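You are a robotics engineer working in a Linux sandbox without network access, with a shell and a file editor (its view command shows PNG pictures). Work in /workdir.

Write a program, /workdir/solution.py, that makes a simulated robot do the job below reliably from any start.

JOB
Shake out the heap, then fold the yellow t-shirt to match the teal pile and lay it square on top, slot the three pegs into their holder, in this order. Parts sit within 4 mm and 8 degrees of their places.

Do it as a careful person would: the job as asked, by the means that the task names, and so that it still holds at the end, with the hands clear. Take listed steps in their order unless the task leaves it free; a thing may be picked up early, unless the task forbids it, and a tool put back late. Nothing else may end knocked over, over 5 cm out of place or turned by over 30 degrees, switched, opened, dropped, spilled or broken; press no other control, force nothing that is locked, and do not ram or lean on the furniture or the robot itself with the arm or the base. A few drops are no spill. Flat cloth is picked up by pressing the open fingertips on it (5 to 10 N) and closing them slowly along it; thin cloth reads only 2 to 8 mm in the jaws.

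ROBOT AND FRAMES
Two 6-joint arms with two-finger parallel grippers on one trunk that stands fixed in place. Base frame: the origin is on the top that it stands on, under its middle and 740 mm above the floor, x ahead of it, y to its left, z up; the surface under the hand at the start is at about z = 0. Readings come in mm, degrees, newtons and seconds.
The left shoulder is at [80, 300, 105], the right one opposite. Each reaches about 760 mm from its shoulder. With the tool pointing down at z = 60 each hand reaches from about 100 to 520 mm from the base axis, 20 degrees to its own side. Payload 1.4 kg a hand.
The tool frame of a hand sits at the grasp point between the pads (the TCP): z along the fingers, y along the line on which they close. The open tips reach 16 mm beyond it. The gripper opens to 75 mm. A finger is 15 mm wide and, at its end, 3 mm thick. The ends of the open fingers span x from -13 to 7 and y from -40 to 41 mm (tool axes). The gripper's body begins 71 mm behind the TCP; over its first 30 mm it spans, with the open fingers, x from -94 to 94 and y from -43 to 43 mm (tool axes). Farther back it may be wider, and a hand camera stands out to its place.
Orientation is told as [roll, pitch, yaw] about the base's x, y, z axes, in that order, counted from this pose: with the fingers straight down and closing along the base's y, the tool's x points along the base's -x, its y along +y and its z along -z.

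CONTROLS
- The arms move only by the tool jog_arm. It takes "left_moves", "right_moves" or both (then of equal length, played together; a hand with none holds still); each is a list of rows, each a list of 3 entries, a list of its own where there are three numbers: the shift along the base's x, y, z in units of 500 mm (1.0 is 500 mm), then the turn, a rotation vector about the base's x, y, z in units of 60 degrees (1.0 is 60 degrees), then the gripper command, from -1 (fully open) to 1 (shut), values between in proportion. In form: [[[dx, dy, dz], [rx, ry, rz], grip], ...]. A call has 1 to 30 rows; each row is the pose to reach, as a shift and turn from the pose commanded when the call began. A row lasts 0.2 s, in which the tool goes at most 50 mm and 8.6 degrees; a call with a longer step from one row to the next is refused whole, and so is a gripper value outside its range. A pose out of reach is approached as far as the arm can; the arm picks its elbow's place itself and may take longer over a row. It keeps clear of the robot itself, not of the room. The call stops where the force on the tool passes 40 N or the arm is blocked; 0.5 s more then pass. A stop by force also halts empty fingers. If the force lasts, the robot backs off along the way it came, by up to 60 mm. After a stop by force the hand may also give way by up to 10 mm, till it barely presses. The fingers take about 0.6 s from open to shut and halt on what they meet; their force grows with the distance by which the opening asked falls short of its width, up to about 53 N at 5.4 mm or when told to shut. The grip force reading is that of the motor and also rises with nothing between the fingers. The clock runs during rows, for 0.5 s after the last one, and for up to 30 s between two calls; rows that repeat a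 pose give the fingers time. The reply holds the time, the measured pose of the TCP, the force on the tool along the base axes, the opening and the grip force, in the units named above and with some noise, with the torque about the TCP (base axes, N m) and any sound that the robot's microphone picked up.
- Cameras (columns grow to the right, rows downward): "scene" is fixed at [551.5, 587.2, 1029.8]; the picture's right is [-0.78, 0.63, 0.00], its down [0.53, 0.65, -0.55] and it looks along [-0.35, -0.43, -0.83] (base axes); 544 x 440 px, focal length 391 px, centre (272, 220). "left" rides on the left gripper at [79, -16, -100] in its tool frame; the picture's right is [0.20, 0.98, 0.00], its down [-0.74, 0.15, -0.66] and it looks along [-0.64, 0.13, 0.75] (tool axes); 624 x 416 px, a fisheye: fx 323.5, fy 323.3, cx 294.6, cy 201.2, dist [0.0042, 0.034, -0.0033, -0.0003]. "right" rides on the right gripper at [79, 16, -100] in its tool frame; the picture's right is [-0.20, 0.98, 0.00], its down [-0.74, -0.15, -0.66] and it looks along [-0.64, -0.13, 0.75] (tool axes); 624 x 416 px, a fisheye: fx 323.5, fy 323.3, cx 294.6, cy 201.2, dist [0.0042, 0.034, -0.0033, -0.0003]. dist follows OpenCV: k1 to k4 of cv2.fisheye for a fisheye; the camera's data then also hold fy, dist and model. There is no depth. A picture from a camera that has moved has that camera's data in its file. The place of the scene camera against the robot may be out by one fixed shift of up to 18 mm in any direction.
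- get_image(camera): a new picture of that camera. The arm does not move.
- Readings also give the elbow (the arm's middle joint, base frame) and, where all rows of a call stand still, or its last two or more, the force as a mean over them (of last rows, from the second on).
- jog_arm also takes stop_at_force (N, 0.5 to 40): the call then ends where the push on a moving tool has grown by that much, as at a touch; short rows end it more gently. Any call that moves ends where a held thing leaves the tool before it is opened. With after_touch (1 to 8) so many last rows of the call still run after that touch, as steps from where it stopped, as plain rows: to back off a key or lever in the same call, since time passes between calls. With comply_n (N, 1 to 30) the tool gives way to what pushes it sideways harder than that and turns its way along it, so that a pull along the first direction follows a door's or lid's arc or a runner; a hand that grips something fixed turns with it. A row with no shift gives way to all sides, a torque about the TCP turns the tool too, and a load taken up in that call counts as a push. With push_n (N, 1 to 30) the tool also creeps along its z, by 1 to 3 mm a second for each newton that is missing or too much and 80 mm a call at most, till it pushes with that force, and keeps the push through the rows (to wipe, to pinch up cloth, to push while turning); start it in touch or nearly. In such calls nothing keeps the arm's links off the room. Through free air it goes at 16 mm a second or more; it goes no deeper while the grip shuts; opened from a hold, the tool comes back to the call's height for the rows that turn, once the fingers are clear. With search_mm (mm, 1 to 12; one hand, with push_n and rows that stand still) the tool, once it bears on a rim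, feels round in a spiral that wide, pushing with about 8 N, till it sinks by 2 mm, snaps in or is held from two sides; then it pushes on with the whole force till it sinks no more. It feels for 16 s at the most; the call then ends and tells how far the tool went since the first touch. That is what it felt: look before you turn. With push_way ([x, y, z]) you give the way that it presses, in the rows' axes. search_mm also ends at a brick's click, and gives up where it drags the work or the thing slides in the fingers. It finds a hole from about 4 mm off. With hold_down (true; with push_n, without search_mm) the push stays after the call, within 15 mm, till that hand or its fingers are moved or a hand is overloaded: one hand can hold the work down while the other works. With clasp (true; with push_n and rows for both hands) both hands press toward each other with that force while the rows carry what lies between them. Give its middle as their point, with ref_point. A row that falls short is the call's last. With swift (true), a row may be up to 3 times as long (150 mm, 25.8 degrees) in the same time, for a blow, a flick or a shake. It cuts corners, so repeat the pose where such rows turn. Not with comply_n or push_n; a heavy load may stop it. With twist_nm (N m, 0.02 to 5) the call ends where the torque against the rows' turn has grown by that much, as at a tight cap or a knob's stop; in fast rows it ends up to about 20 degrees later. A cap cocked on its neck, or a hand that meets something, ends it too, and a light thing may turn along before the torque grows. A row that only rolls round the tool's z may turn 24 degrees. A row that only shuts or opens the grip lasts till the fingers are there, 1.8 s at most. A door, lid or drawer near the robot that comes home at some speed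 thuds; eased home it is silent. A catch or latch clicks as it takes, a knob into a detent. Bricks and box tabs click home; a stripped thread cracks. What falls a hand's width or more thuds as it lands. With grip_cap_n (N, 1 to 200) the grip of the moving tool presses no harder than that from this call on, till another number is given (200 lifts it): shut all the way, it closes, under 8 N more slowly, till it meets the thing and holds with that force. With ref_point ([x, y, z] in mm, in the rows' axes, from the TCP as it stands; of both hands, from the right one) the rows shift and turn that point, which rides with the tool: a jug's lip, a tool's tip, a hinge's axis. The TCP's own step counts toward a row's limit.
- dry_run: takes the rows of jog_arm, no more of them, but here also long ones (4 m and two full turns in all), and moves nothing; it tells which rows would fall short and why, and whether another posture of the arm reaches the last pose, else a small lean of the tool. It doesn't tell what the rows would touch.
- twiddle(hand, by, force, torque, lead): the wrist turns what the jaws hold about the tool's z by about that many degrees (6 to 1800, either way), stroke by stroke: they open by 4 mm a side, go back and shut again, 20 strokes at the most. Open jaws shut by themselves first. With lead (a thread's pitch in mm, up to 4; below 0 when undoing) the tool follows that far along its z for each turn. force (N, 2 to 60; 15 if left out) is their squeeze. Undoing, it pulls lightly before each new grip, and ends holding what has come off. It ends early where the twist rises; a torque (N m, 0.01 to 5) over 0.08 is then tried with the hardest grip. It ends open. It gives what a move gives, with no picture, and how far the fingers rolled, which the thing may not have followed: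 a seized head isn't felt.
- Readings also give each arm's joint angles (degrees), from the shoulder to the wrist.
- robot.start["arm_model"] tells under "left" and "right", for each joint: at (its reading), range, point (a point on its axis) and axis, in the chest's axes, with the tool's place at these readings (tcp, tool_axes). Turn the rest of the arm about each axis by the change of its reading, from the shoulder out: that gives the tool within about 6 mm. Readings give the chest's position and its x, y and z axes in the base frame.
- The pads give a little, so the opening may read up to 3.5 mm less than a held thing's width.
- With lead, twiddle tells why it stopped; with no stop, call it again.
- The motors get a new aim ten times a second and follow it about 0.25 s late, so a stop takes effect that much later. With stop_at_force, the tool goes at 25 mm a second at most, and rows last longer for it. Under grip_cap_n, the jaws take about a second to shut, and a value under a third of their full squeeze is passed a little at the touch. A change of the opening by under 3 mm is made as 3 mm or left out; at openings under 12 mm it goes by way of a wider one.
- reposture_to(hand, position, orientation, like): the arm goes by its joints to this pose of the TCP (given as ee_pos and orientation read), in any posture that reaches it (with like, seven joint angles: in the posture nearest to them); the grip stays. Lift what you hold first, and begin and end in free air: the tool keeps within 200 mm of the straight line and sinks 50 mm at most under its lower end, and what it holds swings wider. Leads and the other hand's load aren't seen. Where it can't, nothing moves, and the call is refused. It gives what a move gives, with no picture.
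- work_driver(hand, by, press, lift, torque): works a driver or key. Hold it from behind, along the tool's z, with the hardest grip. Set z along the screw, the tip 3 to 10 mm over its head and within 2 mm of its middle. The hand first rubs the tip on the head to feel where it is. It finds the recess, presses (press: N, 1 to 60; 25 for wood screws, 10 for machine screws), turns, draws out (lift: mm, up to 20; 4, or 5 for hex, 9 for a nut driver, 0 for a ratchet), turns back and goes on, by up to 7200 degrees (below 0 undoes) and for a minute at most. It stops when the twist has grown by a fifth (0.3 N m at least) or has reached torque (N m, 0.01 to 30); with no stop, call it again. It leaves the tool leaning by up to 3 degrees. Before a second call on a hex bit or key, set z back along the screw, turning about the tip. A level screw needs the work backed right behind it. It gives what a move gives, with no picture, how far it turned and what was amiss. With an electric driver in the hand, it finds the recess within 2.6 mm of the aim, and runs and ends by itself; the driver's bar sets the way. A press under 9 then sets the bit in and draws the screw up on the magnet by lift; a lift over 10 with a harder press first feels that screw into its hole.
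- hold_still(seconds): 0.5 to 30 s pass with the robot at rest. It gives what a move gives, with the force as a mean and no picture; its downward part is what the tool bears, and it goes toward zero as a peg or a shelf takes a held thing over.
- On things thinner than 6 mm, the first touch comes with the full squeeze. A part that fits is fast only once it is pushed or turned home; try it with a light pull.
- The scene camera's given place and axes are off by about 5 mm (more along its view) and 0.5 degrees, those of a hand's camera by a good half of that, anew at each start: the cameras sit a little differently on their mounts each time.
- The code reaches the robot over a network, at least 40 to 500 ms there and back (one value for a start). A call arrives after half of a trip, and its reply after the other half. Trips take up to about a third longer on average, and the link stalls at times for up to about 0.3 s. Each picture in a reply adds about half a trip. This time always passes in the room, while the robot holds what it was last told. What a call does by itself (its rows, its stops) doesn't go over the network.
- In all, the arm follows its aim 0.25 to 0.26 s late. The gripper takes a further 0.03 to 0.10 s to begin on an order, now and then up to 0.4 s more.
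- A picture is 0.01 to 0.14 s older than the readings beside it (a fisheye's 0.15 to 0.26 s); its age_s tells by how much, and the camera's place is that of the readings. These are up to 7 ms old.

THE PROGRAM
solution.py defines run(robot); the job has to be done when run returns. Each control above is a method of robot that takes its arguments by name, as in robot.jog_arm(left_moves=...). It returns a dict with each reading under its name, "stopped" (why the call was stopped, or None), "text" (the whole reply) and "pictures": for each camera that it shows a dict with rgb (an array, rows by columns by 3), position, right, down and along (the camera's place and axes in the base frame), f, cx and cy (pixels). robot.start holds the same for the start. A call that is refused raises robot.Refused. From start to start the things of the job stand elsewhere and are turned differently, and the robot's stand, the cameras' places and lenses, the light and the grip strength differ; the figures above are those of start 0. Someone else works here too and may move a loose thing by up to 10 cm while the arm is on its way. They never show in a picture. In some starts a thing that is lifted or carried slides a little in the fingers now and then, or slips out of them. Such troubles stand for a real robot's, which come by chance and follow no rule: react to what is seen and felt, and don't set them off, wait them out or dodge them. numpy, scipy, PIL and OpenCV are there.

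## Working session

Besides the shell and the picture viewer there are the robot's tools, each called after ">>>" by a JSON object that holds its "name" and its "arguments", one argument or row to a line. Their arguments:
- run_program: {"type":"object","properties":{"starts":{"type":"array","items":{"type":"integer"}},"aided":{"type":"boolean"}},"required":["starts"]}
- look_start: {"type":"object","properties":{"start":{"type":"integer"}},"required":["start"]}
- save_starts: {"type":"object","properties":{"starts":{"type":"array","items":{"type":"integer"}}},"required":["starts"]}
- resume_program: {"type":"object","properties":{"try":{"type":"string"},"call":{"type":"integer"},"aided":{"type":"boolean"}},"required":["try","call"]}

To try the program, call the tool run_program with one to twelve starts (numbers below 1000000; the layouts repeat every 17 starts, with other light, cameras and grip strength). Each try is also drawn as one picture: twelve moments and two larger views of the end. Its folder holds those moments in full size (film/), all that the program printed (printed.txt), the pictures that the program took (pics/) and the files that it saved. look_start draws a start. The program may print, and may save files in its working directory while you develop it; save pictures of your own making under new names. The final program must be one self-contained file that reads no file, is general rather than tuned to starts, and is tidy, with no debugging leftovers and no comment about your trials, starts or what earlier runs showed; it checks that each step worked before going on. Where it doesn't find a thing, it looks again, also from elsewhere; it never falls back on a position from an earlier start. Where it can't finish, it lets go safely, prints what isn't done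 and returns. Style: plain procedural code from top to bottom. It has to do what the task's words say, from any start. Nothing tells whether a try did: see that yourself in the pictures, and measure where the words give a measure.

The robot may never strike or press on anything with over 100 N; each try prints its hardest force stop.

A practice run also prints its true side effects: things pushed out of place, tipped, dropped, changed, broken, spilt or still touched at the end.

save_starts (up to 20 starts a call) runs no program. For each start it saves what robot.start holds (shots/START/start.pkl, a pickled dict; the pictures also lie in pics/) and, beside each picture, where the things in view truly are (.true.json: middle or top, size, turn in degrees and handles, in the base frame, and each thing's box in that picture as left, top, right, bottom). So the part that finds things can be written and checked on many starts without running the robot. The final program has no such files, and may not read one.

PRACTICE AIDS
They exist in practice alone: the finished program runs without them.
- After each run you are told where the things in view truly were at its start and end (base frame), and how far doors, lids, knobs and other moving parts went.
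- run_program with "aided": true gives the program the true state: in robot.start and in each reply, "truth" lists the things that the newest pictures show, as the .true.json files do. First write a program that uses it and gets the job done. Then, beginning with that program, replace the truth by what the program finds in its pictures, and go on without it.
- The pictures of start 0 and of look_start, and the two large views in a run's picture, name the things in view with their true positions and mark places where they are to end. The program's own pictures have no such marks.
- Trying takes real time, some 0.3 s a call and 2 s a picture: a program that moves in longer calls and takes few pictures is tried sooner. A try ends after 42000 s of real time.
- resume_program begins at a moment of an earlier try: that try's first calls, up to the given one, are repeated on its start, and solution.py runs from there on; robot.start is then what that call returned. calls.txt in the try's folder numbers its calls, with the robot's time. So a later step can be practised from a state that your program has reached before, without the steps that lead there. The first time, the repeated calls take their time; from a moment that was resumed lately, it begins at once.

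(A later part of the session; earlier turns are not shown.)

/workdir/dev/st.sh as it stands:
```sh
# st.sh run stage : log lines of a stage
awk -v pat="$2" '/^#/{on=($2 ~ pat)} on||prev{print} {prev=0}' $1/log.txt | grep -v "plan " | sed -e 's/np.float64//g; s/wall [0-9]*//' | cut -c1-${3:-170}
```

>>> {"name": "run_program", "arguments": {
  "starts": [0,1,2,3,4,5,6,7,8,9,12,13],
  "aided": true
}}

```text
start 0: the program ran to its end; ended at 162 s after 156 calls; force stops 0; side effects: none; picture: runs/019_start0/film.png
truly, at the start (base frame, mm): yellow t-shirt middle [357.0, 336.0, 33.0], its own corners (two of the hem, then the upper outer ends) [[292.0, 333.0, 2.0], [347.0, 331.0, 1.0], [385.0, 238.0, 1.0], [300.0, 414.0, 6.0]], the middle of its top edge [439.0, 330.0, 2.0], 20% lying open; peg holder middle [497.0, -245.0, 8.0], turned 90.0 degrees; red peg middle [495.0, -444.0, 17.0], turned 80.0 degrees; red peg middle [503.0, -398.0, 17.0], turned 80.0 degrees; red peg middle [511.0, -351.0, 17.0], turned 80.0 degrees; folded teal t-shirt middle [282.0, -361.0, 39.0], turned 92.0 degrees; folded teal t-shirt middle [283.0, -365.0, 18.0], turned 90.0 degrees; laundry board middle [285.0, -364.0, 4.0], turned 91.0 degrees; clothes peg board middle [503.0, -398.0, 4.0], turned 80.0 degrees; checked napkin middle [223.0, -572.0, 25.0], its own corners [[254.0, -575.0, 1.0], [195.0, -499.0, 5.0], [148.0, -575.0, 39.0], [313.0, -604.0, 2.0]], 20% lying open
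truly, at the end (base frame, mm): yellow t-shirt middle [357.0, 336.0, 33.0], its own corners (two of the hem, then the upper outer ends) [[292.0, 333.0, 2.0], [347.0, 331.0, 1.0], [385.0, 238.0, 1.0], [300.0, 414.0, 6.0]], the middle of its top edge [439.0, 330.0, 2.0], 20% lying open; peg holder middle [497.0, -245.0, 8.0], turned 90.0 degrees; red peg middle [495.0, -444.0, 17.0], turned 80.0 degrees; red peg middle [503.0, -398.0, 17.0], turned 80.0 degrees; red peg middle [491.0, -364.0, 17.0], turned 90.0 degrees; clothes peg board middle [503.0, -398.0, 4.0], turned 80.0 degrees; folded teal t-shirt middle [282.0, -361.0, 39.0], turned 92.0 degrees; folded teal t-shirt middle [283.0, -365.0, 18.0], turned 90.0 degrees; laundry board middle [285.0, -364.0, 4.0], turned 91.0 degrees; checked napkin middle [223.0, -572.0, 25.0], its own corners [[254.0, -575.0, 1.0], [195.0, -499.0, 5.0], [148.0, -575.0, 39.0], [313.0, -604.0, 2.0]], 20% lying open
Trying again, as the peg does not go into its slot
Trying again, as the peg does not go into its slot
Trying again, as the peg does not go into its slot
Trying again, as the fingers missed the peg
Trying again, as the fingers missed the peg
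Trying again, as the fingers missed the peg
STOPPED not all pegs are in the holder

start 1: the program ran to its end; ended at 154 s after 117 calls; force stops 1, the hardest at 40 N; side effects: none; picture: runs/019_start1/film.png
truly, at the start (base frame, mm): yellow t-shirt middle [347.0, 174.0, 33.0], its own corners (two of the hem, then the upper outer ends) [[412.0, 177.0, 2.0], [357.0, 179.0, 1.0], [319.0, 272.0, 1.0], [404.0, 96.0, 6.0]], the middle of its top edge [265.0, 180.0, 2.0], 20% lying open; peg holder middle [500.0, -392.0, 8.0], turned 86.0 degrees; red peg middle [501.0, -587.0, 17.0], turned 93.0 degrees; red peg middle [498.0, -540.0, 17.0], turned 93.0 degrees; red peg middle [496.0, -493.0, 17.0], turned 93.0 degrees; folded teal t-shirt middle [275.0, -494.0, 39.0], turned 96.0 degrees; folded teal t-shirt middle [274.0, -501.0, 18.0], turned 93.0 degrees; laundry board middle [278.0, -497.0, 4.0], turned 95.0 degrees; checked napkin middle [223.0, -722.0, 25.0], its own corners [[254.0, -725.0, 1.0], [195.0, -649.0, 5.0], [148.0, -725.0, 39.0], [313.0, -754.0, 2.0]], 20% lying open; clothes peg board middle [498.0, -540.0, 4.0], turned 93.0 degrees
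truly, at the end (base frame, mm): yellow t-shirt middle [347.0, 174.0, 33.0], its own corners (two of the hem, then the upper outer ends) [[412.0, 177.0, 2.0], [357.0, 179.0, 1.0], [319.0, 272.0, 1.0], [404.0, 96.0, 6.0]], the middle of its top edge [265.0, 180.0, 2.0], 20% lying open; peg holder middle [502.0, -404.0, 8.0], turned 89.0 degrees; red peg middle [501.0, -587.0, 17.0], turned 93.0 degrees; red peg middle [498.0, -540.0, 17.0], turned 93.0 degrees; red peg middle [497.0, -302.0, 7.0], turned -88.0 degrees; clothes peg board middle [498.0, -540.0, 4.0], turned 93.0 degrees; folded teal t-shirt middle [275.0, -494.0, 39.0], turned 96.0 degrees; folded teal t-shirt middle [274.0, -501.0, 18.0], turned 93.0 degrees; laundry board middle [278.0, -497.0, 4.0], turned 95.0 degrees
Trying again, as the peg does not go into its slot
Trying again, as the fingers missed the peg
Trying again, as the fingers missed the peg
STOPPED not all pegs are in the holder

start 2: the program ran to its end; ended at 131 s after 99 calls; force stops 0; side effects: none; picture: runs/019_start2/film.png
truly, at the start (base frame, mm): yellow t-shirt middle [357.0, 186.0, 33.0], its own corners (two of the hem, then the upper outer ends) [[292.0, 183.0, 2.0], [347.0, 181.0, 1.0], [385.0, 88.0, 1.0], [300.0, 264.0, 6.0]], the middle of its top edge [439.0, 180.0, 2.0], 20% lying open; peg holder middle [494.0, -391.0, 8.0], turned 91.0 degrees; red peg middle [490.0, -585.0, 17.0], turned 87.0 degrees; red peg middle [493.0, -538.0, 17.0], turned 87.0 degrees; red peg middle [495.0, -491.0, 17.0], turned 87.0 degrees; folded teal t-shirt middle [284.0, -519.0, 39.0], turned 90.0 degrees; folded teal t-shirt middle [285.0, -522.0, 18.0], turned 88.0 degrees; laundry board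 middle [287.0, -522.0, 4.0], turned 89.0 degrees; checked napkin middle [223.0, -722.0, 25.0], its own corners [[254.0, -725.0, 1.0], [195.0, -649.0, 5.0], [148.0, -725.0, 39.0], [313.0, -754.0, 2.0]], 20% lying open; clothes peg board middle [493.0, -538.0, 4.0], turned 87.0 degrees
truly, at the end (base frame, mm): yellow t-shirt middle [357.0, 186.0, 33.0], its own corners (two of the hem, then the upper outer ends) [[292.0, 183.0, 2.0], [347.0, 181.0, 1.0], [385.0, 88.0, 1.0], [300.0, 264.0, 6.0]], the middle of its top edge [439.0, 180.0, 2.0], 20% lying open; peg holder middle [495.0, -389.0, 8.0], turned 94.0 degrees; red peg middle [490.0, -585.0, 17.0], turned 87.0 degrees; red peg middle [493.0, -538.0, 17.0], turned 87.0 degrees; red peg middle [489.0, -310.0, 7.0], turned -9.0 degrees; clothes peg board middle [493.0, -538.0, 4.0], turned 87.0 degrees; folded teal t-shirt middle [284.0, -519.0, 39.0], turned 90.0 degrees; folded teal t-shirt middle [285.0, -522.0, 18.0], turned 88.0 degrees; laundry board middle [287.0, -522.0, 4.0], turned 89.0 degrees
Trying again, as the fingers missed the peg
Trying again, as the fingers missed the peg
Trying again, as the fingers missed the peg
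Trying again, as the fingers missed the peg
STOPPED not all pegs are in the holder

start 3: the program ran to its end; ended at 107 s after 96 calls; force stops 0; side effects: none; picture: runs/019_start3/film.png
truly, at the start (base frame, mm): yellow t-shirt middle [357.0, 186.0, 33.0], its own corners (two of the hem, then the upper outer ends) [[292.0, 183.0, 2.0], [347.0, 181.0, 1.0], [385.0, 88.0, 1.0], [300.0, 264.0, 6.0]], the middle of its top edge [439.0, 180.0, 2.0], 20% lying open; peg holder middle [493.0, -392.0, 8.0], turned 84.0 degrees; red peg middle [497.0, -587.0, 17.0], turned 90.0 degrees; red peg middle [497.0, -540.0, 17.0], turned 90.0 degrees; red peg middle [497.0, -493.0, 17.0], turned 90.0 degrees; folded teal t-shirt middle [282.0, -498.0, 39.0], turned 91.0 degrees; folded teal t-shirt middle [284.0, -501.0, 18.0], turned 89.0 degrees; laundry board middle [285.0, -501.0, 4.0], turned 90.0 degrees; checked napkin middle [223.0, -722.0, 25.0], its own corners [[254.0, -725.0, 1.0], [195.0, -649.0, 5.0], [148.0, -725.0, 39.0], [313.0, -754.0, 2.0]], 20% lying open; clothes peg board middle [497.0, -540.0, 4.0], turned 90.0 degrees; goods board middle [282.0, 325.0, -236.0], turned 90.0 degrees; seeder beak board middle [257.0, -625.0, -232.0], turned 90.0 degrees; cup board middle [337.0, 130.0, -225.0], turned 90.0 degrees; seeder cover board middle [257.0, -365.0, -230.0], turned 90.0 degrees
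truly, at the end (base frame, mm): yellow t-shirt middle [357.0, 186.0, 33.0], its own corners (two of the hem, then the upper outer ends) [[292.0, 183.0, 2.0], [347.0, 181.0, 1.0], [385.0, 88.0, 1.0], [300.0, 264.0, 6.0]], the middle of its top edge [439.0, 180.0, 2.0], 20% lying open; peg holder middle [493.0, -393.0, 8.0], turned 83.0 degrees; red peg middle [497.0, -587.0, 17.0], turned 90.0 degrees; red peg middle [497.0, -540.0, 17.0], turned 90.0 degrees; red peg middle [491.0, -309.0, 7.0], turned 37.0 degrees; clothes peg board middle [497.0, -540.0, 4.0], turned 90.0 degrees; folded teal t-shirt middle [282.0, -498.0, 39.0], turned 91.0 degrees; folded teal t-shirt middle [284.0, -501.0, 18.0], turned 89.0 degrees; laundry board middle [285.0, -501.0, 4.0], turned 90.0 degrees; seeder cover board middle [257.0, -365.0, -230.0], turned 90.0 degrees; tasting tray middle [247.0, -105.0, -224.0], turned 90.0 degrees
Trying again, as the fingers missed the peg
Trying again, as the fingers missed the peg
Trying again, as the fingers missed the peg
Trying again, as the fingers missed the peg
STOPPED not all pegs are in the holder

start 4: the program ran to its end; ended at 100 s after 93 calls; force stops 0; side effects: none; picture: runs/019_start4/film.png
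truly, at the start (base frame, mm): yellow t-shirt middle [347.0, 174.0, 33.0], its own corners (two of the hem, then the upper outer ends) [[412.0, 177.0, 2.0], [357.0, 179.0, 1.0], [319.0, 272.0, 1.0], [404.0, 96.0, 6.0]], the middle of its top edge [265.0, 180.0, 2.0], 20% lying open; peg holder middle [497.0, -395.0, 8.0], turned 90.0 degrees; red peg middle [499.0, -588.0, 17.0], turned 90.0 degrees; red peg middle [499.0, -541.0, 17.0], turned 90.0 degrees; red peg middle [499.0, -494.0, 17.0], turned 90.0 degrees; folded teal t-shirt middle [277.0, -469.0, 39.0], turned 95.0 degrees; folded teal t-shirt middle [276.0, -475.0, 18.0], turned 93.0 degrees; laundry board middle [280.0, -471.0, 4.0], turned 94.0 degrees; checked napkin middle [223.0, -722.0, 25.0], its own corners [[254.0, -725.0, 1.0], [195.0, -649.0, 5.0], [148.0, -725.0, 39.0], [313.0, -754.0, 2.0]], 20% lying open; clothes peg board middle [499.0, -541.0, 4.0], turned 90.0 degrees
truly, at the end (base frame, mm): yellow t-shirt middle [347.0, 174.0, 33.0], its own corners (two of the hem, then the upper outer ends) [[412.0, 177.0, 2.0], [357.0, 179.0, 1.0], [319.0, 272.0, 1.0], [404.0, 96.0, 6.0]], the middle of its top edge [265.0, 180.0, 2.0], 20% lying open; peg holder middle [497.0, -395.0, 8.0], turned 90.0 degrees; red peg middle [499.0, -588.0, 17.0], turned 90.0 degrees; red peg middle [499.0, -541.0, 17.0], turned 90.0 degrees; red peg middle [485.0, -312.0, 9.0], turned 94.0 degrees; clothes peg board middle [499.0, -541.0, 4.0], turned 90.0 degrees; folded teal t-shirt middle [277.0, -469.0, 39.0], turned 95.0 degrees; folded teal t-shirt middle [276.0, -475.0, 18.0], turned 93.0 degrees; laundry board middle [280.0, -471.0, 4.0], turned 94.0 degrees
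Trying again, as the fingers missed the peg
Trying again, as the fingers missed the peg
Trying again, as the fingers missed the peg
Trying again, as the fingers missed the peg
STOPPED not all pegs are in the holder

start 5: the program ran to its end; ended at 97 s after 92 calls; force stops 0; side effects: none; picture: runs/019_start5/film.png
truly, at the start (base frame, mm): yellow t-shirt middle [357.0, 186.0, 33.0], its own corners (two of the hem, then the upper outer ends) [[292.0, 183.0, 2.0], [347.0, 181.0, 1.0], [385.0, 88.0, 1.0], [300.0, 264.0, 6.0]], the middle of its top edge [439.0, 180.0, 2.0], 20% lying open; peg holder middle [497.0, -395.0, 8.0], turned 90.0 degrees; red peg middle [505.0, -593.0, 17.0], turned 95.0 degrees; red peg middle [500.0, -546.0, 17.0], turned 95.0 degrees; red peg middle [496.0, -500.0, 17.0], turned 95.0 degrees; folded teal t-shirt middle [282.0, -486.0, 39.0], turned 89.0 degrees; folded teal t-shirt middle [284.0, -488.0, 18.0], turned 87.0 degrees; laundry board middle [285.0, -489.0, 4.0], turned 88.0 degrees; checked napkin middle [223.0, -722.0, 25.0], its own corners [[254.0, -725.0, 1.0], [195.0, -649.0, 5.0], [148.0, -725.0, 39.0], [313.0, -754.0, 2.0]], 20% lying open; clothes peg board middle [500.0, -546.0, 4.0], turned 95.0 degrees
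truly, at the end (base frame, mm): yellow t-shirt middle [357.0, 186.0, 33.0], its own corners (two of the hem, then the upper outer ends) [[292.0, 183.0, 2.0], [347.0, 181.0, 1.0], [385.0, 88.0, 1.0], [300.0, 264.0, 6.0]], the middle of its top edge [439.0, 180.0, 2.0], 20% lying open; peg holder middle [498.0, -396.0, 8.0], turned 90.0 degrees; red peg middle [539.0, -378.0, 25.0], turned 90.0 degrees; red peg middle [497.0, -395.0, 19.0], turned 89.0 degrees; red peg middle [497.0, -365.0, 17.0], turned 90.0 degrees; folded teal t-shirt middle [282.0, -486.0, 39.0], turned 89.0 degrees; folded teal t-shirt middle [284.0, -488.0, 18.0], turned 87.0 degrees; laundry board middle [285.0, -489.0, 4.0], turned 88.0 degrees; checked napkin middle [223.0, -722.0, 25.0], its own corners [[254.0, -725.0, 1.0], [195.0, -649.0, 5.0], [148.0, -725.0, 39.0], [313.0, -754.0, 2.0]], 20% lying open; clothes peg board middle [500.0, -546.0, 4.0], turned 95.0 degrees
STOPPED the peg holder is not in sight

start 6: the program ran to its end; ended at 102 s after 81 calls; force stops 0; side effects: none; picture: runs/019_start6/film.png
truly, at the start (base frame, mm): yellow t-shirt middle [357.0, 186.0, 33.0], its own corners (two of the hem, then the upper outer ends) [[292.0, 183.0, 2.0], [347.0, 181.0, 1.0], [385.0, 88.0, 1.0], [300.0, 264.0, 6.0]], the middle of its top edge [439.0, 180.0, 2.0], 20% lying open; peg holder middle [497.0, -395.0, 8.0], turned 90.0 degrees; red peg middle [497.0, -587.0, 17.0], turned 90.0 degrees; red peg middle [497.0, -540.0, 17.0], turned 90.0 degrees; red peg middle [497.0, -493.0, 17.0], turned 90.0 degrees; folded teal t-shirt middle [287.0, -481.0, 39.0], turned 87.0 degrees; folded teal t-shirt middle [288.0, -481.0, 18.0], turned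 85.0 degrees; laundry board middle [289.0, -484.0, 4.0], turned 86.0 degrees; checked napkin middle [223.0, -722.0, 25.0], its own corners [[254.0, -725.0, 1.0], [195.0, -649.0, 5.0], [148.0, -725.0, 39.0], [313.0, -754.0, 2.0]], 20% lying open; clothes peg board middle [497.0, -540.0, 4.0], turned 90.0 degrees
truly, at the end (base frame, mm): yellow t-shirt middle [357.0, 186.0, 33.0], its own corners (two of the hem, then the upper outer ends) [[292.0, 183.0, 2.0], [347.0, 181.0, 1.0], [385.0, 88.0, 1.0], [300.0, 264.0, 6.0]], the middle of its top edge [439.0, 180.0, 2.0], 20% lying open; peg holder middle [498.0, -401.0, 8.0], turned 90.0 degrees; red peg middle [497.0, -587.0, 17.0], turned 90.0 degrees; red peg middle [497.0, -540.0, 17.0], turned 90.0 degrees; red peg middle [486.0, -294.0, 9.0], turned 93.0 degrees; clothes peg board middle [497.0, -540.0, 4.0], turned 90.0 degrees; folded teal t-shirt middle [287.0, -481.0, 39.0], turned 87.0 degrees; folded teal t-shirt middle [288.0, -481.0, 18.0], turned 85.0 degrees; laundry board middle [289.0, -484.0, 4.0], turned 86.0 degrees
Trying again, as the fingers missed the peg
Trying again, as the fingers missed the peg
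Trying again, as the fingers missed the peg
Trying again, as the fingers missed the peg
STOPPED not all pegs are in the holder

start 7: the program ran to its end; ended at 96 s after 98 calls; force stops 0; side effects: none; picture: runs/019_start7/film.png
truly, at the start (base frame, mm): yellow t-shirt middle [357.0, 186.0, 33.0], its own corners (two of the hem, then the upper outer ends) [[292.0, 183.0, 2.0], [347.0, 181.0, 1.0], [385.0, 88.0, 1.0], [300.0, 264.0, 6.0]], the middle of its top edge [439.0, 180.0, 2.0], 20% lying open; peg holder middle [508.0, -397.0, 8.0], turned 94.0 degrees; red peg middle [499.0, -595.0, 17.0], turned 94.0 degrees; red peg middle [496.0, -548.0, 17.0], turned 94.0 degrees; red peg middle [493.0, -501.0, 17.0], turned 94.0 degrees; folded teal t-shirt middle [281.0, -501.0, 39.0], turned 88.0 degrees; folded teal t-shirt middle [282.0, -502.0, 18.0], turned 86.0 degrees; laundry board middle [283.0, -504.0, 4.0], turned 87.0 degrees; checked napkin middle [223.0, -722.0, 25.0], its own corners [[254.0, -725.0, 1.0], [195.0, -649.0, 5.0], [148.0, -725.0, 39.0], [313.0, -754.0, 2.0]], 20% lying open; clothes peg board middle [496.0, -548.0, 4.0], turned 94.0 degrees
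truly, at the end (base frame, mm): yellow t-shirt middle [357.0, 186.0, 33.0], its own corners (two of the hem, then the upper outer ends) [[292.0, 183.0, 2.0], [347.0, 181.0, 1.0], [385.0, 88.0, 1.0], [300.0, 264.0, 6.0]], the middle of its top edge [439.0, 180.0, 2.0], 20% lying open; peg holder middle [509.0, -404.0, 8.0], turned 94.0 degrees; red peg middle [499.0, -595.0, 17.0], turned 94.0 degrees; red peg middle [496.0, -548.0, 17.0], turned 94.0 degrees; red peg middle [486.0, -331.0, 7.0], turned -174.0 degrees; clothes peg board middle [496.0, -548.0, 4.0], turned 94.0 degrees; folded teal t-shirt middle [281.0, -501.0, 39.0], turned 88.0 degrees; folded teal t-shirt middle [282.0, -502.0, 18.0], turned 86.0 degrees; laundry board middle [283.0, -504.0, 4.0], turned 87.0 degrees
Trying again, as the fingers missed the peg
Trying again, as the fingers missed the peg
Trying again, as the fingers missed the peg
Trying again, as the fingers missed the peg
STOPPED not all pegs are in the holder

start 8: the program ran to its end; ended at 116 s after 117 calls; force stops 0; side effects: none; picture: runs/019_start8/film.png
truly, at the start (base frame, mm): yellow t-shirt middle [347.0, 174.0, 33.0], its own corners (two of the hem, then the upper outer ends) [[412.0, 177.0, 2.0], [357.0, 179.0, 1.0], [319.0, 272.0, 1.0], [404.0, 96.0, 6.0]], the middle of its top edge [265.0, 180.0, 2.0], 20% lying open; peg holder middle [497.0, -396.0, 8.0], turned 86.0 degrees; red peg middle [497.0, -587.0, 17.0], turned 90.0 degrees; red peg middle [497.0, -540.0, 17.0], turned 90.0 degrees; red peg middle [497.0, -493.0, 17.0], turned 90.0 degrees; folded teal t-shirt middle [284.0, -476.0, 39.0], turned 95.0 degrees; folded teal t-shirt middle [283.0, -482.0, 18.0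], turned 92.0 degrees; laundry board middle [287.0, -479.0, 4.0], turned 93.0 degrees; checked napkin middle [223.0, -722.0, 25.0], its own corners [[254.0, -725.0, 1.0], [195.0, -649.0, 5.0], [148.0, -725.0, 39.0], [313.0, -754.0, 2.0]], 20% lying open; clothes peg board middle [497.0, -540.0, 4.0], turned 90.0 degrees
truly, at the end (base frame, mm): yellow t-shirt middle [347.0, 174.0, 33.0], its own corners (two of the hem, then the upper outer ends) [[412.0, 177.0, 2.0], [357.0, 179.0, 1.0], [319.0, 272.0, 1.0], [404.0, 96.0, 6.0]], the middle of its top edge [265.0, 180.0, 2.0], 20% lying open; peg holder middle [497.0, -396.0, 8.0], turned 86.0 degrees; red peg middle [497.0, -587.0, 17.0], turned 90.0 degrees; red peg middle [497.0, -540.0, 17.0], turned 90.0 degrees; red peg middle [491.0, -282.0, 7.0], turned 56.0 degrees; clothes peg board middle [497.0, -540.0, 4.0], turned 90.0 degrees; folded teal t-shirt middle [284.0, -476.0, 39.0], turned 95.0 degrees; folded teal t-shirt middle [283.0, -482.0, 18.0], turned 92.0 degrees; laundry board middle [287.0, -479.0, 4.0], turned 93.0 degrees
Trying again, as the fingers missed the peg
Trying again, as the fingers missed the peg
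Trying again, as the fingers missed the peg
Trying again, as the fingers missed the peg
STOPPED not all pegs are in the holder

start 9: the program ran to its end; ended at 105 s after 95 calls; force stops 0; side effects: none; picture: runs/019_start9/film.png
truly, at the start (base frame, mm): yellow t-shirt middle [357.0, 186.0, 33.0], its own corners (two of the hem, then the upper outer ends) [[292.0, 183.0, 2.0], [347.0, 181.0, 1.0], [385.0, 88.0, 1.0], [300.0, 264.0, 6.0]], the middle of its top edge [439.0, 180.0, 2.0], 20% lying open; peg holder middle [497.0, -395.0, 8.0], turned 90.0 degrees; red peg middle [497.0, -587.0, 17.0], turned 90.0 degrees; red peg middle [497.0, -540.0, 17.0], turned 90.0 degrees; red peg middle [497.0, -493.0, 17.0], turned 90.0 degrees; folded teal t-shirt middle [278.0, -443.0, 39.0], turned 88.0 degrees; folded teal t-shirt middle [279.0, -444.0, 18.0], turned 86.0 degrees; laundry board middle [280.0, -446.0, 4.0], turned 87.0 degrees; checked napkin middle [223.0, -722.0, 25.0], its own corners [[254.0, -725.0, 1.0], [195.0, -649.0, 5.0], [148.0, -725.0, 39.0], [313.0, -754.0, 2.0]], 20% lying open; clothes peg board middle [497.0, -540.0, 4.0], turned 90.0 degrees
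truly, at the end (base frame, mm): yellow t-shirt middle [357.0, 186.0, 33.0], its own corners (two of the hem, then the upper outer ends) [[292.0, 183.0, 2.0], [347.0, 181.0, 1.0], [385.0, 88.0, 1.0], [300.0, 264.0, 6.0]], the middle of its top edge [439.0, 180.0, 2.0], 20% lying open; peg holder middle [497.0, -397.0, 8.0], turned 90.0 degrees; red peg middle [497.0, -587.0, 17.0], turned 90.0 degrees; red peg middle [497.0, -540.0, 17.0], turned 90.0 degrees; red peg middle [498.0, -298.0, 9.0], turned 90.0 degrees; clothes peg board middle [497.0, -540.0, 4.0], turned 90.0 degrees; folded teal t-shirt middle [278.0, -443.0, 39.0], turned 88.0 degrees; folded teal t-shirt middle [279.0, -444.0, 18.0], turned 86.0 degrees; laundry board middle [280.0, -446.0, 4.0], turned 87.0 degrees
Trying again, as the fingers missed the peg
Trying again, as the fingers missed the peg
Trying again, as the fingers missed the peg
Trying again, as the fingers missed the peg
STOPPED not all pegs are in the holder

start 12: the program ran to its end; ended at 280 s after 257 calls; force stops 0; side effects: none; picture: runs/019_start12/film.png
truly, at the start (base frame, mm): yellow t-shirt middle [347.0, 324.0, 33.0], its own corners (two of the hem, then the upper outer ends) [[412.0, 327.0, 2.0], [357.0, 329.0, 1.0], [319.0, 422.0, 1.0], [404.0, 246.0, 6.0]], the middle of its top edge [265.0, 330.0, 2.0], 20% lying open; peg holder middle [513.0, -240.0, 8.0], turned 84.0 degrees; red peg middle [509.0, -446.0, 17.0], turned 88.0 degrees; red peg middle [511.0, -399.0, 17.0], turned 88.0 degrees; red peg middle [512.0, -352.0, 17.0], turned 88.0 degrees; folded teal t-shirt middle [280.0, -321.0, 39.0], turned 92.0 degrees; folded teal t-shirt middle [282.0, -325.0, 18.0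], turned 89.0 degrees; laundry board middle [283.0, -324.0, 4.0], turned 91.0 degrees; clothes peg board middle [511.0, -399.0, 4.0], turned 88.0 degrees; checked napkin middle [223.0, -572.0, 25.0], its own corners [[254.0, -575.0, 1.0], [195.0, -499.0, 5.0], [148.0, -575.0, 39.0], [313.0, -604.0, 2.0]], 20% lying open
truly, at the end (base frame, mm): yellow t-shirt middle [347.0, 324.0, 33.0], its own corners (two of the hem, then the upper outer ends) [[412.0, 327.0, 2.0], [357.0, 329.0, 1.0], [319.0, 422.0, 1.0], [404.0, 246.0, 6.0]], the middle of its top edge [265.0, 330.0, 2.0], 20% lying open; peg holder middle [512.0, -243.0, 8.0], turned 84.0 degrees; red peg middle [509.0, -446.0, 17.0], turned 88.0 degrees; red peg middle [511.0, -399.0, 17.0], turned 88.0 degrees; red peg middle [484.0, -366.0, 17.0], turned 85.0 degrees; clothes peg board middle [511.0, -399.0, 4.0], turned 88.0 degrees; folded teal t-shirt middle [282.0, -325.0, 18.0], turned 89.0 degrees; folded teal t-shirt middle [280.0, -321.0, 39.0], turned 92.0 degrees; laundry board middle [283.0, -324.0, 4.0], turned 91.0 degrees; checked napkin middle [223.0, -572.0, 25.0], its own corners [[254.0, -575.0, 1.0], [195.0, -499.0, 5.0], [148.0, -575.0, 39.0], [313.0, -604.0, 2.0]], 20% lying open
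Trying again, as the peg does not go into its slot
Trying again, as the peg does not go into its slot
Trying again, as the peg does not go into its slot
Trying again, as the peg does not go into its slot
Trying again, as the peg does not go into its slot
Trying again, as the peg does not go into its slot
STOPPED not all pegs are in the holder

start 13: the program ran to its end; ended at 121 s after 100 calls; force stops 0; side effects: none; picture: runs/019_start13/film.png
truly, at the start (base frame, mm): yellow t-shirt middle [347.0, 174.0, 33.0], its own corners (two of the hem, then the upper outer ends) [[412.0, 177.0, 2.0], [357.0, 179.0, 1.0], [319.0, 272.0, 1.0], [404.0, 96.0, 6.0]], the middle of its top edge [265.0, 180.0, 2.0], 20% lying open; peg holder middle [505.0, -397.0, 8.0], turned 88.0 degrees; red peg middle [489.0, -597.0, 17.0], turned 89.0 degrees; red peg middle [489.0, -550.0, 17.0], turned 89.0 degrees; red peg middle [490.0, -503.0, 17.0], turned 89.0 degrees; folded teal t-shirt middle [279.0, -495.0, 39.0], turned 89.0 degrees; folded teal t-shirt middle [280.0, -497.0, 18.0], turned 87.0 degrees; laundry board middle [281.0, -498.0, 4.0], turned 88.0 degrees; checked napkin middle [223.0, -722.0, 25.0], its own corners [[254.0, -725.0, 1.0], [195.0, -649.0, 5.0], [148.0, -725.0, 39.0], [313.0, -754.0, 2.0]], 20% lying open; clothes peg board middle [489.0, -550.0, 4.0], turned 89.0 degrees
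truly, at the end (base frame, mm): yellow t-shirt middle [347.0, 174.0, 33.0], its own corners (two of the hem, then the upper outer ends) [[412.0, 177.0, 2.0], [357.0, 179.0, 1.0], [319.0, 272.0, 1.0], [404.0, 96.0, 6.0]], the middle of its top edge [265.0, 180.0, 2.0], 20% lying open; peg holder middle [504.0, -400.0, 8.0], turned 88.0 degrees; red peg middle [489.0, -597.0, 17.0], turned 89.0 degrees; red peg middle [489.0, -550.0, 17.0], turned 89.0 degrees; red peg middle [502.0, -325.0, 7.0], turned -171.0 degrees; clothes peg board middle [489.0, -550.0, 4.0], turned 89.0 degrees; folded teal t-shirt middle [279.0, -495.0, 39.0], turned 89.0 degrees; folded teal t-shirt middle [280.0, -497.0, 18.0], turned 87.0 degrees; laundry board middle [281.0, -498.0, 4.0], turned 88.0 degrees
Trying again, as the fingers missed the peg
Trying again, as the fingers missed the peg
Trying again, as the fingers missed the peg
Trying again, as the fingers missed the peg
STOPPED not all pegs are in the holder
```

```bash
cd /workdir; for s in 0 1 2 3 4 5 6 7 8 9 12 13; do echo "== $s"; grep -E "ground|PUSHED|seated|align" runs/019_start$s/log.txt | head -9 | sed 's/  */ /g' | tr '\n' '|' | cut -c1-700; echo; done; sh dev/st.sh runs/019_start4 slot_pegs 200 | sed 's/  */ /g; s/\.0,/,/g' | grep -vE "red \[|fly|TRUTH (pile|#[0-9]* \{)" | sed -n '10,62p' | cut -c1-170
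```

```text
== 0
 ground 10.1 delta 9.5| align [-4.1 -1.8 32.5] -1.0 misfit 0.259 grasp [ 4.7 -0.2 9. ]| align [ 0.5 -0.3 33.2] -0.1 misfit 0.28 grasp [ 4.8 -0.5 9. ]| align [ 1.8 2. 22.9] 0.5 misfit 0.258 grasp [ 4.7 -0.6 9.1]| align [-1.7 1.4 17.9] 0.2 misfit 0.217 grasp [ 5.7 -0.1 8.9]| align [ 2.1 -0.3 22.1] 0.2 misfit 0.233 grasp [ 5.8 -0.4 8.9]| PUSHED rail 28.7 sank 0.8| align [-0.2 -2. 20. ] -0.3 misfit 0.233 grasp [ 5. -0.3 9. ]| align [ 0.5 -1.4 20.4] 0.3 misfit 0.241 grasp [ 5.1 -0.4 9. ]|

== 1
 ground 12.2 delta 10.5| align [ 6.9 6.2 35.1] -1.8 misfit 0.309 grasp [ 1.7 -2.4 10.4]| align [-1.8 0.2 32.6] -0.1 misfit 0.366 grasp [ 1.2 -3.5 10.5]| align [ 0.1 -0.3 25.9] 0.6 misfit 0.343 grasp [ 0.5 -3.2 10.6]| PUSHED rail 32.3 sank 2.0| align [-0.5 -1.9 25.3] 0.4 misfit 0.379 grasp [ 0.7 -2.9 10.6]| align [-3.3 -0.6 19.7] -0.1 misfit 0.326 grasp [ 0.2 -3. 10.7]| align [ 2.9 -0.7 24.3] -0.1 misfit 0.362 grasp [-0.7 -3.4 10.9]| align [-3.8 0.8 18.5] -0.3 misfit 0.387 grasp [ 0.7 -3. 10.6]|

== 2
 ground 12.2 delta 7.1| align [11.1 -5. 24.4] -0.8 misfit 0.254 grasp [ 3.1 -1.5 6.6]| align [ 1.7 -1. 26.9] -0.1 misfit 0.215 grasp [ 2.9 -2.2 6.7]| align [-0. 3.3 18. ] 0.0 misfit 0.242 grasp [ 3.4 -2. 6.6]| align [-0.2 1.1 17.2] 0.2 misfit 0.222 grasp [ 3.1 -1.8 6.6]| align [-0.4 -0.8 16.7] 0.2 misfit 0.203 grasp [ 3.4 -2. 6.6]| PUSHED rail 32.5 sank 6.6| ground 17.6 delta 0.7| ground 11.7 delta 9.4|

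== 3
 ground 13.8 delta 7.9| align [-1.8 -5.4 30. ] -1.7 misfit 0.285 grasp [ 7.9 -2. 6.3]| align [ 1.2 -2.5 34.2] 0.3 misfit 0.24 grasp [ 9.4 -2.5 6. ]| align [ 1.9 3.8 23.1] 0.5 misfit 0.245 grasp [10.1 -2.3 5.8]| align [ 1.6 -0.2 21. ] 0.1 misfit 0.261 grasp [ 9.6 -2.8 5.9]| PUSHED rail 33.4 sank 4.6| align [ 2.4 -0.8 22.9] 0.0 misfit 0.226 grasp [ 9.3 -2.5 6. ]| PUSHED rail 33.4 sank 6.1| seated 30.0 [7.9 4.3 0. ] [ 0. -0. -1.6] aside 5.4 misfit 0.134|

== 4
 ground 16.6 delta 9.5| align [ 0.4 -11.3 31.6] -1.0 misfit 0.392 grasp [9.2 0.6 7.2]| align [ 0.1 -3.3 34.9] 0.2 misfit 0.27 grasp [12.5 1.1 6.3]| align [ 2.3 2.8 26. ] 0.4 misfit 0.192 grasp [12.8 0.7 6.2]| align [ 1.7 -0.5 26. ] 0.2 misfit 0.191 grasp [12.4 0.5 6.3]| PUSHED rail 39.7 sank 9.9| seated 30.0 [9.8 1.2 0.1] [-0. -0. -2.5] aside 2.9 misfit 0.13| ground 19.9 delta 5.0| ground 15.1 delta 8.3|

== 5
 ground 11.5 delta 10.0| align [ 9.1 3.3 29.4] -3.1 misfit 0.319 grasp [ 1.3 1.7 10. ]| align [ 0.4 0.8 30.1] -0.3 misfit 0.339 grasp [ 1.2 1. 10. ]| align [ 0. -0.2 21.5] 1.0 misfit 0.393 grasp [ 1.1 0.7 10.1]| PUSHED rail 34.2 sank 6.7| seated 30.0 [3.9 2.1 0. ] [ 0. -0. -0.] aside 2.1 misfit 0.053| ground 12.6 delta 7.5| align [ 5.4 8.9 32. ] -1.5 misfit 0.487 grasp [3. 1.8 6.9]| align [-1. -2.1 32.2] 0.3 misfit 0.385 grasp [2.8 1.1 7. ]|

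== 6
 ground 10.0 delta 9.1| align [ 4.9 9.5 30.7] -0.1 misfit 0.495 grasp [ 1.3 -1.1 9. ]| align [-1.5 2.3 27. ] 0.2 misfit 0.533 grasp [ 1.6 -1.7 9. ]| align [-1. -0.4 18.9] 0.5 misfit 0.58 grasp [ 1.1 -2.1 9.1]| PUSHED rail 32.7 sank 7.6| ground 19.1 delta 8.1| ground 20.2 delta 7.4| ground 17.2 delta 1.1| ground 13.1 delta 7.2|

== 7
 ground 16.4 delta 9.2| align [ 3.5 -17.1 29. ] -1.2 misfit 0.174 grasp [ 5.9 -4.5 7.8]| align [ 2. -4.1 30.4] 0.1 misfit 0.191 grasp [ 6.4 -5.3 7.7]| align [ 1.6 -0.6 30.3] 0.4 misfit 0.205 grasp [ 6.8 -5.3 7.5]| align [ 2. 2.7 20.3] 0.4 misfit 0.189 grasp [ 6.4 -5.7 7.6]| align [ 1.2 -1.4 19.7] -0.6 misfit 0.184 grasp [ 6.8 -5.5 7.5]| align [-0.3 -1.5 18.4] -0.6 misfit 0.197 grasp [ 6.7 -5.3 7.6]| align [ 1.9 -2.2 20.7] 0.3 misfit 0.205 grasp [ 6.3 -6.1 7.7]| PUSHED rail 36.6 sank 6.3|

== 8
 ground 11.7 delta 7.4| align [-0.8 -4.3 33.5] -0.4 misfit 0.439 grasp [0.9 1. 7.3]| align [-0. -1.3 34.8] -0.0 misfit 0.38 grasp [0.1 1.1 7.5]| align [ 0.2 2.7 25.4] 0.4 misfit 0.418 grasp [0.4 0.7 7.4]| align [-5.7 -1.5 22. ] 0.1 misfit 0.35 grasp [3.1 1.5 6.9]| align [ 0.3 -2.5 25. ] 0.3 misfit 0.355 grasp [3.8 1.2 6.7]| align [ 3.3 -3. 24.8] 0.4 misfit 0.405 grasp [1.4 1.1 7.2]| PUSHED rail 31.3 sank 6.1| seated 30.0 [8.8 4.4 0. ] [ 0. 0. -3.7] aside 6.9 misfit 0.082|

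== 9
 ground 13.9 delta 7.6| align [ 3. -5.2 31.5] -1.1 misfit 0.313 grasp [ 3.1 -1.1 7.1]| align [ 1. -2.8 36.4] 0.1 misfit 0.22 grasp [ 3.4 -1.5 7. ]| align [ 1.6 2.8 28.1] 0.2 misfit 0.255 grasp [ 3.9 -1.4 6.9]| align [-1.3 -1.5 24. ] 0.1 misfit 0.231 grasp [ 3.5 -1.5 7. ]| align [ 1.7 -1.9 27.6] 0.2 misfit 0.24 grasp [ 3.2 -1.8 7.1]| align [ 0.1 -2. 27.1] 0.1 misfit 0.265 grasp [ 3.7 -1.2 7. ]| PUSHED rail 36.0 sank 9.6| seated 30.0 [-0.3 3.1 0. ] [ 0. -0. -1.4] aside 4.1 misfit 0.1|

== 12
 ground 10.4 delta 10.5| align [-6.5 2.7 34.9] -1.0 misfit 0.128 grasp [ 4. 0. 10.1]| align [ 0. 0.1 33. ] -0.0 misfit 0.076 grasp [ 3.8 -0. 10.1]| align [-1.4 -0.2 25.2] 0.8 misfit 0.077 grasp [ 4.4 -0.1 10. ]| PUSHED rail 33.0 sank 3.6| align [-0. -1.9 23.8] 0.6 misfit 0.09 grasp [ 4.1 -0.1 10.1]| align [-0.4 -1.1 22.8] 0.3 misfit 0.041 grasp [ 3.8 -0.2 10.1]| align [-3. -0.6 20.9] -0.2 misfit 0.052 grasp [ 4.4 -0.3 10. ]| align [ 0.5 0.3 24.3] -0.3 misfit 0.067 grasp [ 4.2 -0.3 10.1]|

== 13
 ground 14.5 delta 9.5| align [ 1.7 -3.3 24.1] -1.8 misfit 0.22 grasp [ 7.7 -2.5 7.8]| align [ 1.4 -2.9 25.9] 0.1 misfit 0.148 grasp [ 8. -3.1 7.7]| align [ 0.7 4.6 16.7] 0.3 misfit 0.15 grasp [ 8.5 -3. 7.5]| align [ 0.3 0.3 13.5] 0.5 misfit 0.151 grasp [ 8.8 -3. 7.5]| PUSHED rail 34.4 sank 2.9| align [ 1.2 -2.6 14.5] 0.3 misfit 0.133 grasp [ 8.2 -3.3 7.6]| align [-1. 1.2 11.2] -0.1 misfit 0.182 grasp [ 8.8 -3.1 7.5]| align [ 1.3 0.9 14.9] -0.0 misfit 0.137 grasp [ 8.2 -3. 7.6]|

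 peg [ 511.1 -506.4 8. ] [-0. -0. -0.6] misfit 0.002 was [ 512. -513.5 8. ] [ 0. 0. -0.]
#7 slot_pegs.pick_peg.go t 7.0 
 right [ 511.2 -506.6 14.1] err [ 0. -0. -2.] [0.1, -16.2, -0.7] F [5.7, -1.4, 0.8] w 40.0
#8 slot_pegs.pick_peg.touch_down t 8.4 
 right [ 513.6 -507.2 16.6] err [ 2. -1. 2.] [-0.2, -16.8, -0.6] F [-1.1, 0.1, 1.0] w 40.0
#9 slot_pegs.pick_peg.go t 9.2 
 right [ 510.1 -505.8 25.4] err [-1. 1. 0.] [0.2, -16.1, -1.0] F [-6, 3.4, -1.4] w 40.0
#10 slot_pegs.pick_peg.go t 11.0 
 right [ 510.1 -505.3 26.1] err [-0. 0. 1.] [0.1, -16.1, -0.9] F [-3.7, 1, -0.7] w 12.2
 ground 16.6 delta 9.5
#11 slot_pegs.insert_peg.go t 12.2 
 right [ 510.4 -504.8 53. ] err [ 0. 0. -0.] [0.1, -16.2, -0.9] F [-3.4, 0.9, -1.3] w 12.0
#12 slot_pegs.insert_peg.line_up t 13.8 
 right [ 507.9 -373.6 49.4] err [-3. 1. -4.] [0.8, -15.5, -0.3] F [5, -1.4, 0.8] w 12.0
 TRUTH #13 ('peg h', [497, -395, 8.0], 90, 0) ('red p', [499, -588, 17.0], 90, 0) ('red p', [499, -541, 17.0], 90, 0) ('red p', [497, -369, 44.0], 90, 3)
 holder [ 502. -401.1 1.4] [-2.2 -3. -1.1] misfit 0.017
 align [ 0.4 -11.3 31.6] -1.0 misfit 0.392 grasp [9.2 0.6 7.2]
#14 slot_pegs.insert_peg.line_up t 15.1 
 right [ 510.7 -363.8 53.2] err [ 1. -0. 0.] [0.7, -15.7, -1.4] F [4.3, -1.1, 0.5] w 12.0
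 TRUTH #15 ('peg h', [497, -395, 8.0], 90, 0) ('red p', [499, -588, 17.0], 90, 0) ('red p', [499, -541, 17.0], 90, 0) ('red p', [500, -361, 48.0], 89, 3)
 holder [ 501.8 -398. 1.7] [-1.4 -2.9 -1. ] misfit 0.019
 align [ 0.1 -3.3 34.9] 0.2 misfit 0.27 grasp [12.5 1.1 6.3]
#16 slot_pegs.insert_peg.go t 16.2 
 right [ 509.8 -364.3 42.2] err [-1. -1. 2.] [0.7, -15.6, -1.5] F [1.5, 0, -0.1] w 12.0
#17 slot_pegs.insert_peg.touch_down t 17.6 
 right [ 510. -364. 39.7] err [ 0. 0. -2.] [0.7, -15.6, -1.5] F [0.3, -0.5, 0.5] w 12.0
#18 slot_pegs.insert_peg.go t 18.5 
 right [ 510.8 -364.5 42.9] err [ 1. -1. -2.] [0.7, -15.8, -1.5] F [-2.1, -0.3, -2.1] w 12.0
#19 slot_pegs.insert_peg.line_up t 19.3 
 right [ 517.8 -368.8 45.5] err [1. 1. 2.] [0.4, -16.2, -1.5] F [-5.5, 1.8, -1.8] w 12.0
 TRUTH #20 ('peg h', [497, -395, 8.0], 90, 0) ('red p', [499, -588, 17.0], 90, 0) ('red p', [499, -541, 17.0], 90, 0) ('red p', [507, -364, 41.0], 89, 2)
 holder [ 501.3 -400.9 2.1] [-0.8 -3.1 -1. ] misfit 0.018
 align [ 2.3 2.8 26. ] 0.4 misfit 0.192 grasp [12.8 0.7 6.2]
#21 slot_pegs.insert_peg.line_up t 20.5 
 right [ 517.3 -371.9 43.6] err [ 0. -0. -0.] [0.3, -16, -1.2] F [-2.8, 1.4, -0.7] w 12.0
 TRUTH #22 ('peg h', [497, -395, 8.0], 90, 0) ('red p', [499, -588, 17.0], 90, 0) ('red p', [499, -541, 17.0], 90, 0) ('red p', [507, -367, 39.0], 89, 2)
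 holder [ 501.6 -401.4 0.7] [-1.6 -2.9 -1. ] misfit 0.014
 align [ 1.7 -0.5 26. ] 0.2 misfit 0.191 grasp [12.4 0.5 6.3]
#23 slot_pegs.insert_peg t 23.7 
 right [ 515.1 -373.7 29.8] err [ 5. -2. -13.] [0, -17.3, -0.7] F [2, 0.1, 7.4] w 12.0
 PUSHED rail 39.7 sank 9.9
 TRUTH #24 ('peg h', [497, -395, 8.0], 90, 0) ('red p', [499, -588, 17.0], 90, 0) ('red p', [499, -541, 17.0], 90, 0) ('red p', [505, -370, 25.0], 90, 2)
#25 slot_pegs.insert_peg.release_peg t 26.2 
 right [ 515.8 -374.1 31. ] err [ 1. -0. 1.] [-0.1, -17.5, -0.7] F [-0.4, 0.5, 0.4] w 25.9
#26 slot_pegs.insert_peg.release_peg t 27.6 
 right [ 510.9 -373. 70.3] err [-5. 1. -6.] [0.2, -16, -0.8] F [-6, 0.4, -0.8] w 25.9
 right [ 494.2 -544.5 105.8] err [-1. -1. 1.] [-0.5, -22.3, -1.1] F [-4.7, 2.4, -2.6] w 0.0
 TRUTH #28 ('peg h', [497, -395, 8.0], 90, 0) ('red p', [499, -588, 17.0], 90, 0) ('red p', [499, -541, 17.0], 90, 0) ('red p', [505, -370, 25.0], 88, 0)
 holder [ 506.1 -408.6 -5.3] [-0.8 0.3 1.1] misfit 0.016
 seated 30.0 [9.8 1.2 0.1] [-0. -0. -2.5] aside 2.9 misfit 0.13
 right [ 522.5 -374.2 53.3] err [-1. 3. -2.] [0.3, -8.1, -1.0] F [-6.1, 1.3, -1.3] w 30.1
 TRUTH #30 ('peg h', [497, -395, 8.0], 90, 0) ('red p', [499, -588, 17.0], 90, 0) ('red p', [499, -541, 17.0], 90, 0) ('red p', [505, -370, 25.0], 88, 0)
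 peg [ 512.8 -376.6 8. ] [ 0. 0. -3.1] misfit 0.002 was [ 515.4 -377.1 2.2] [-0.9 0.2 -1.5]
```

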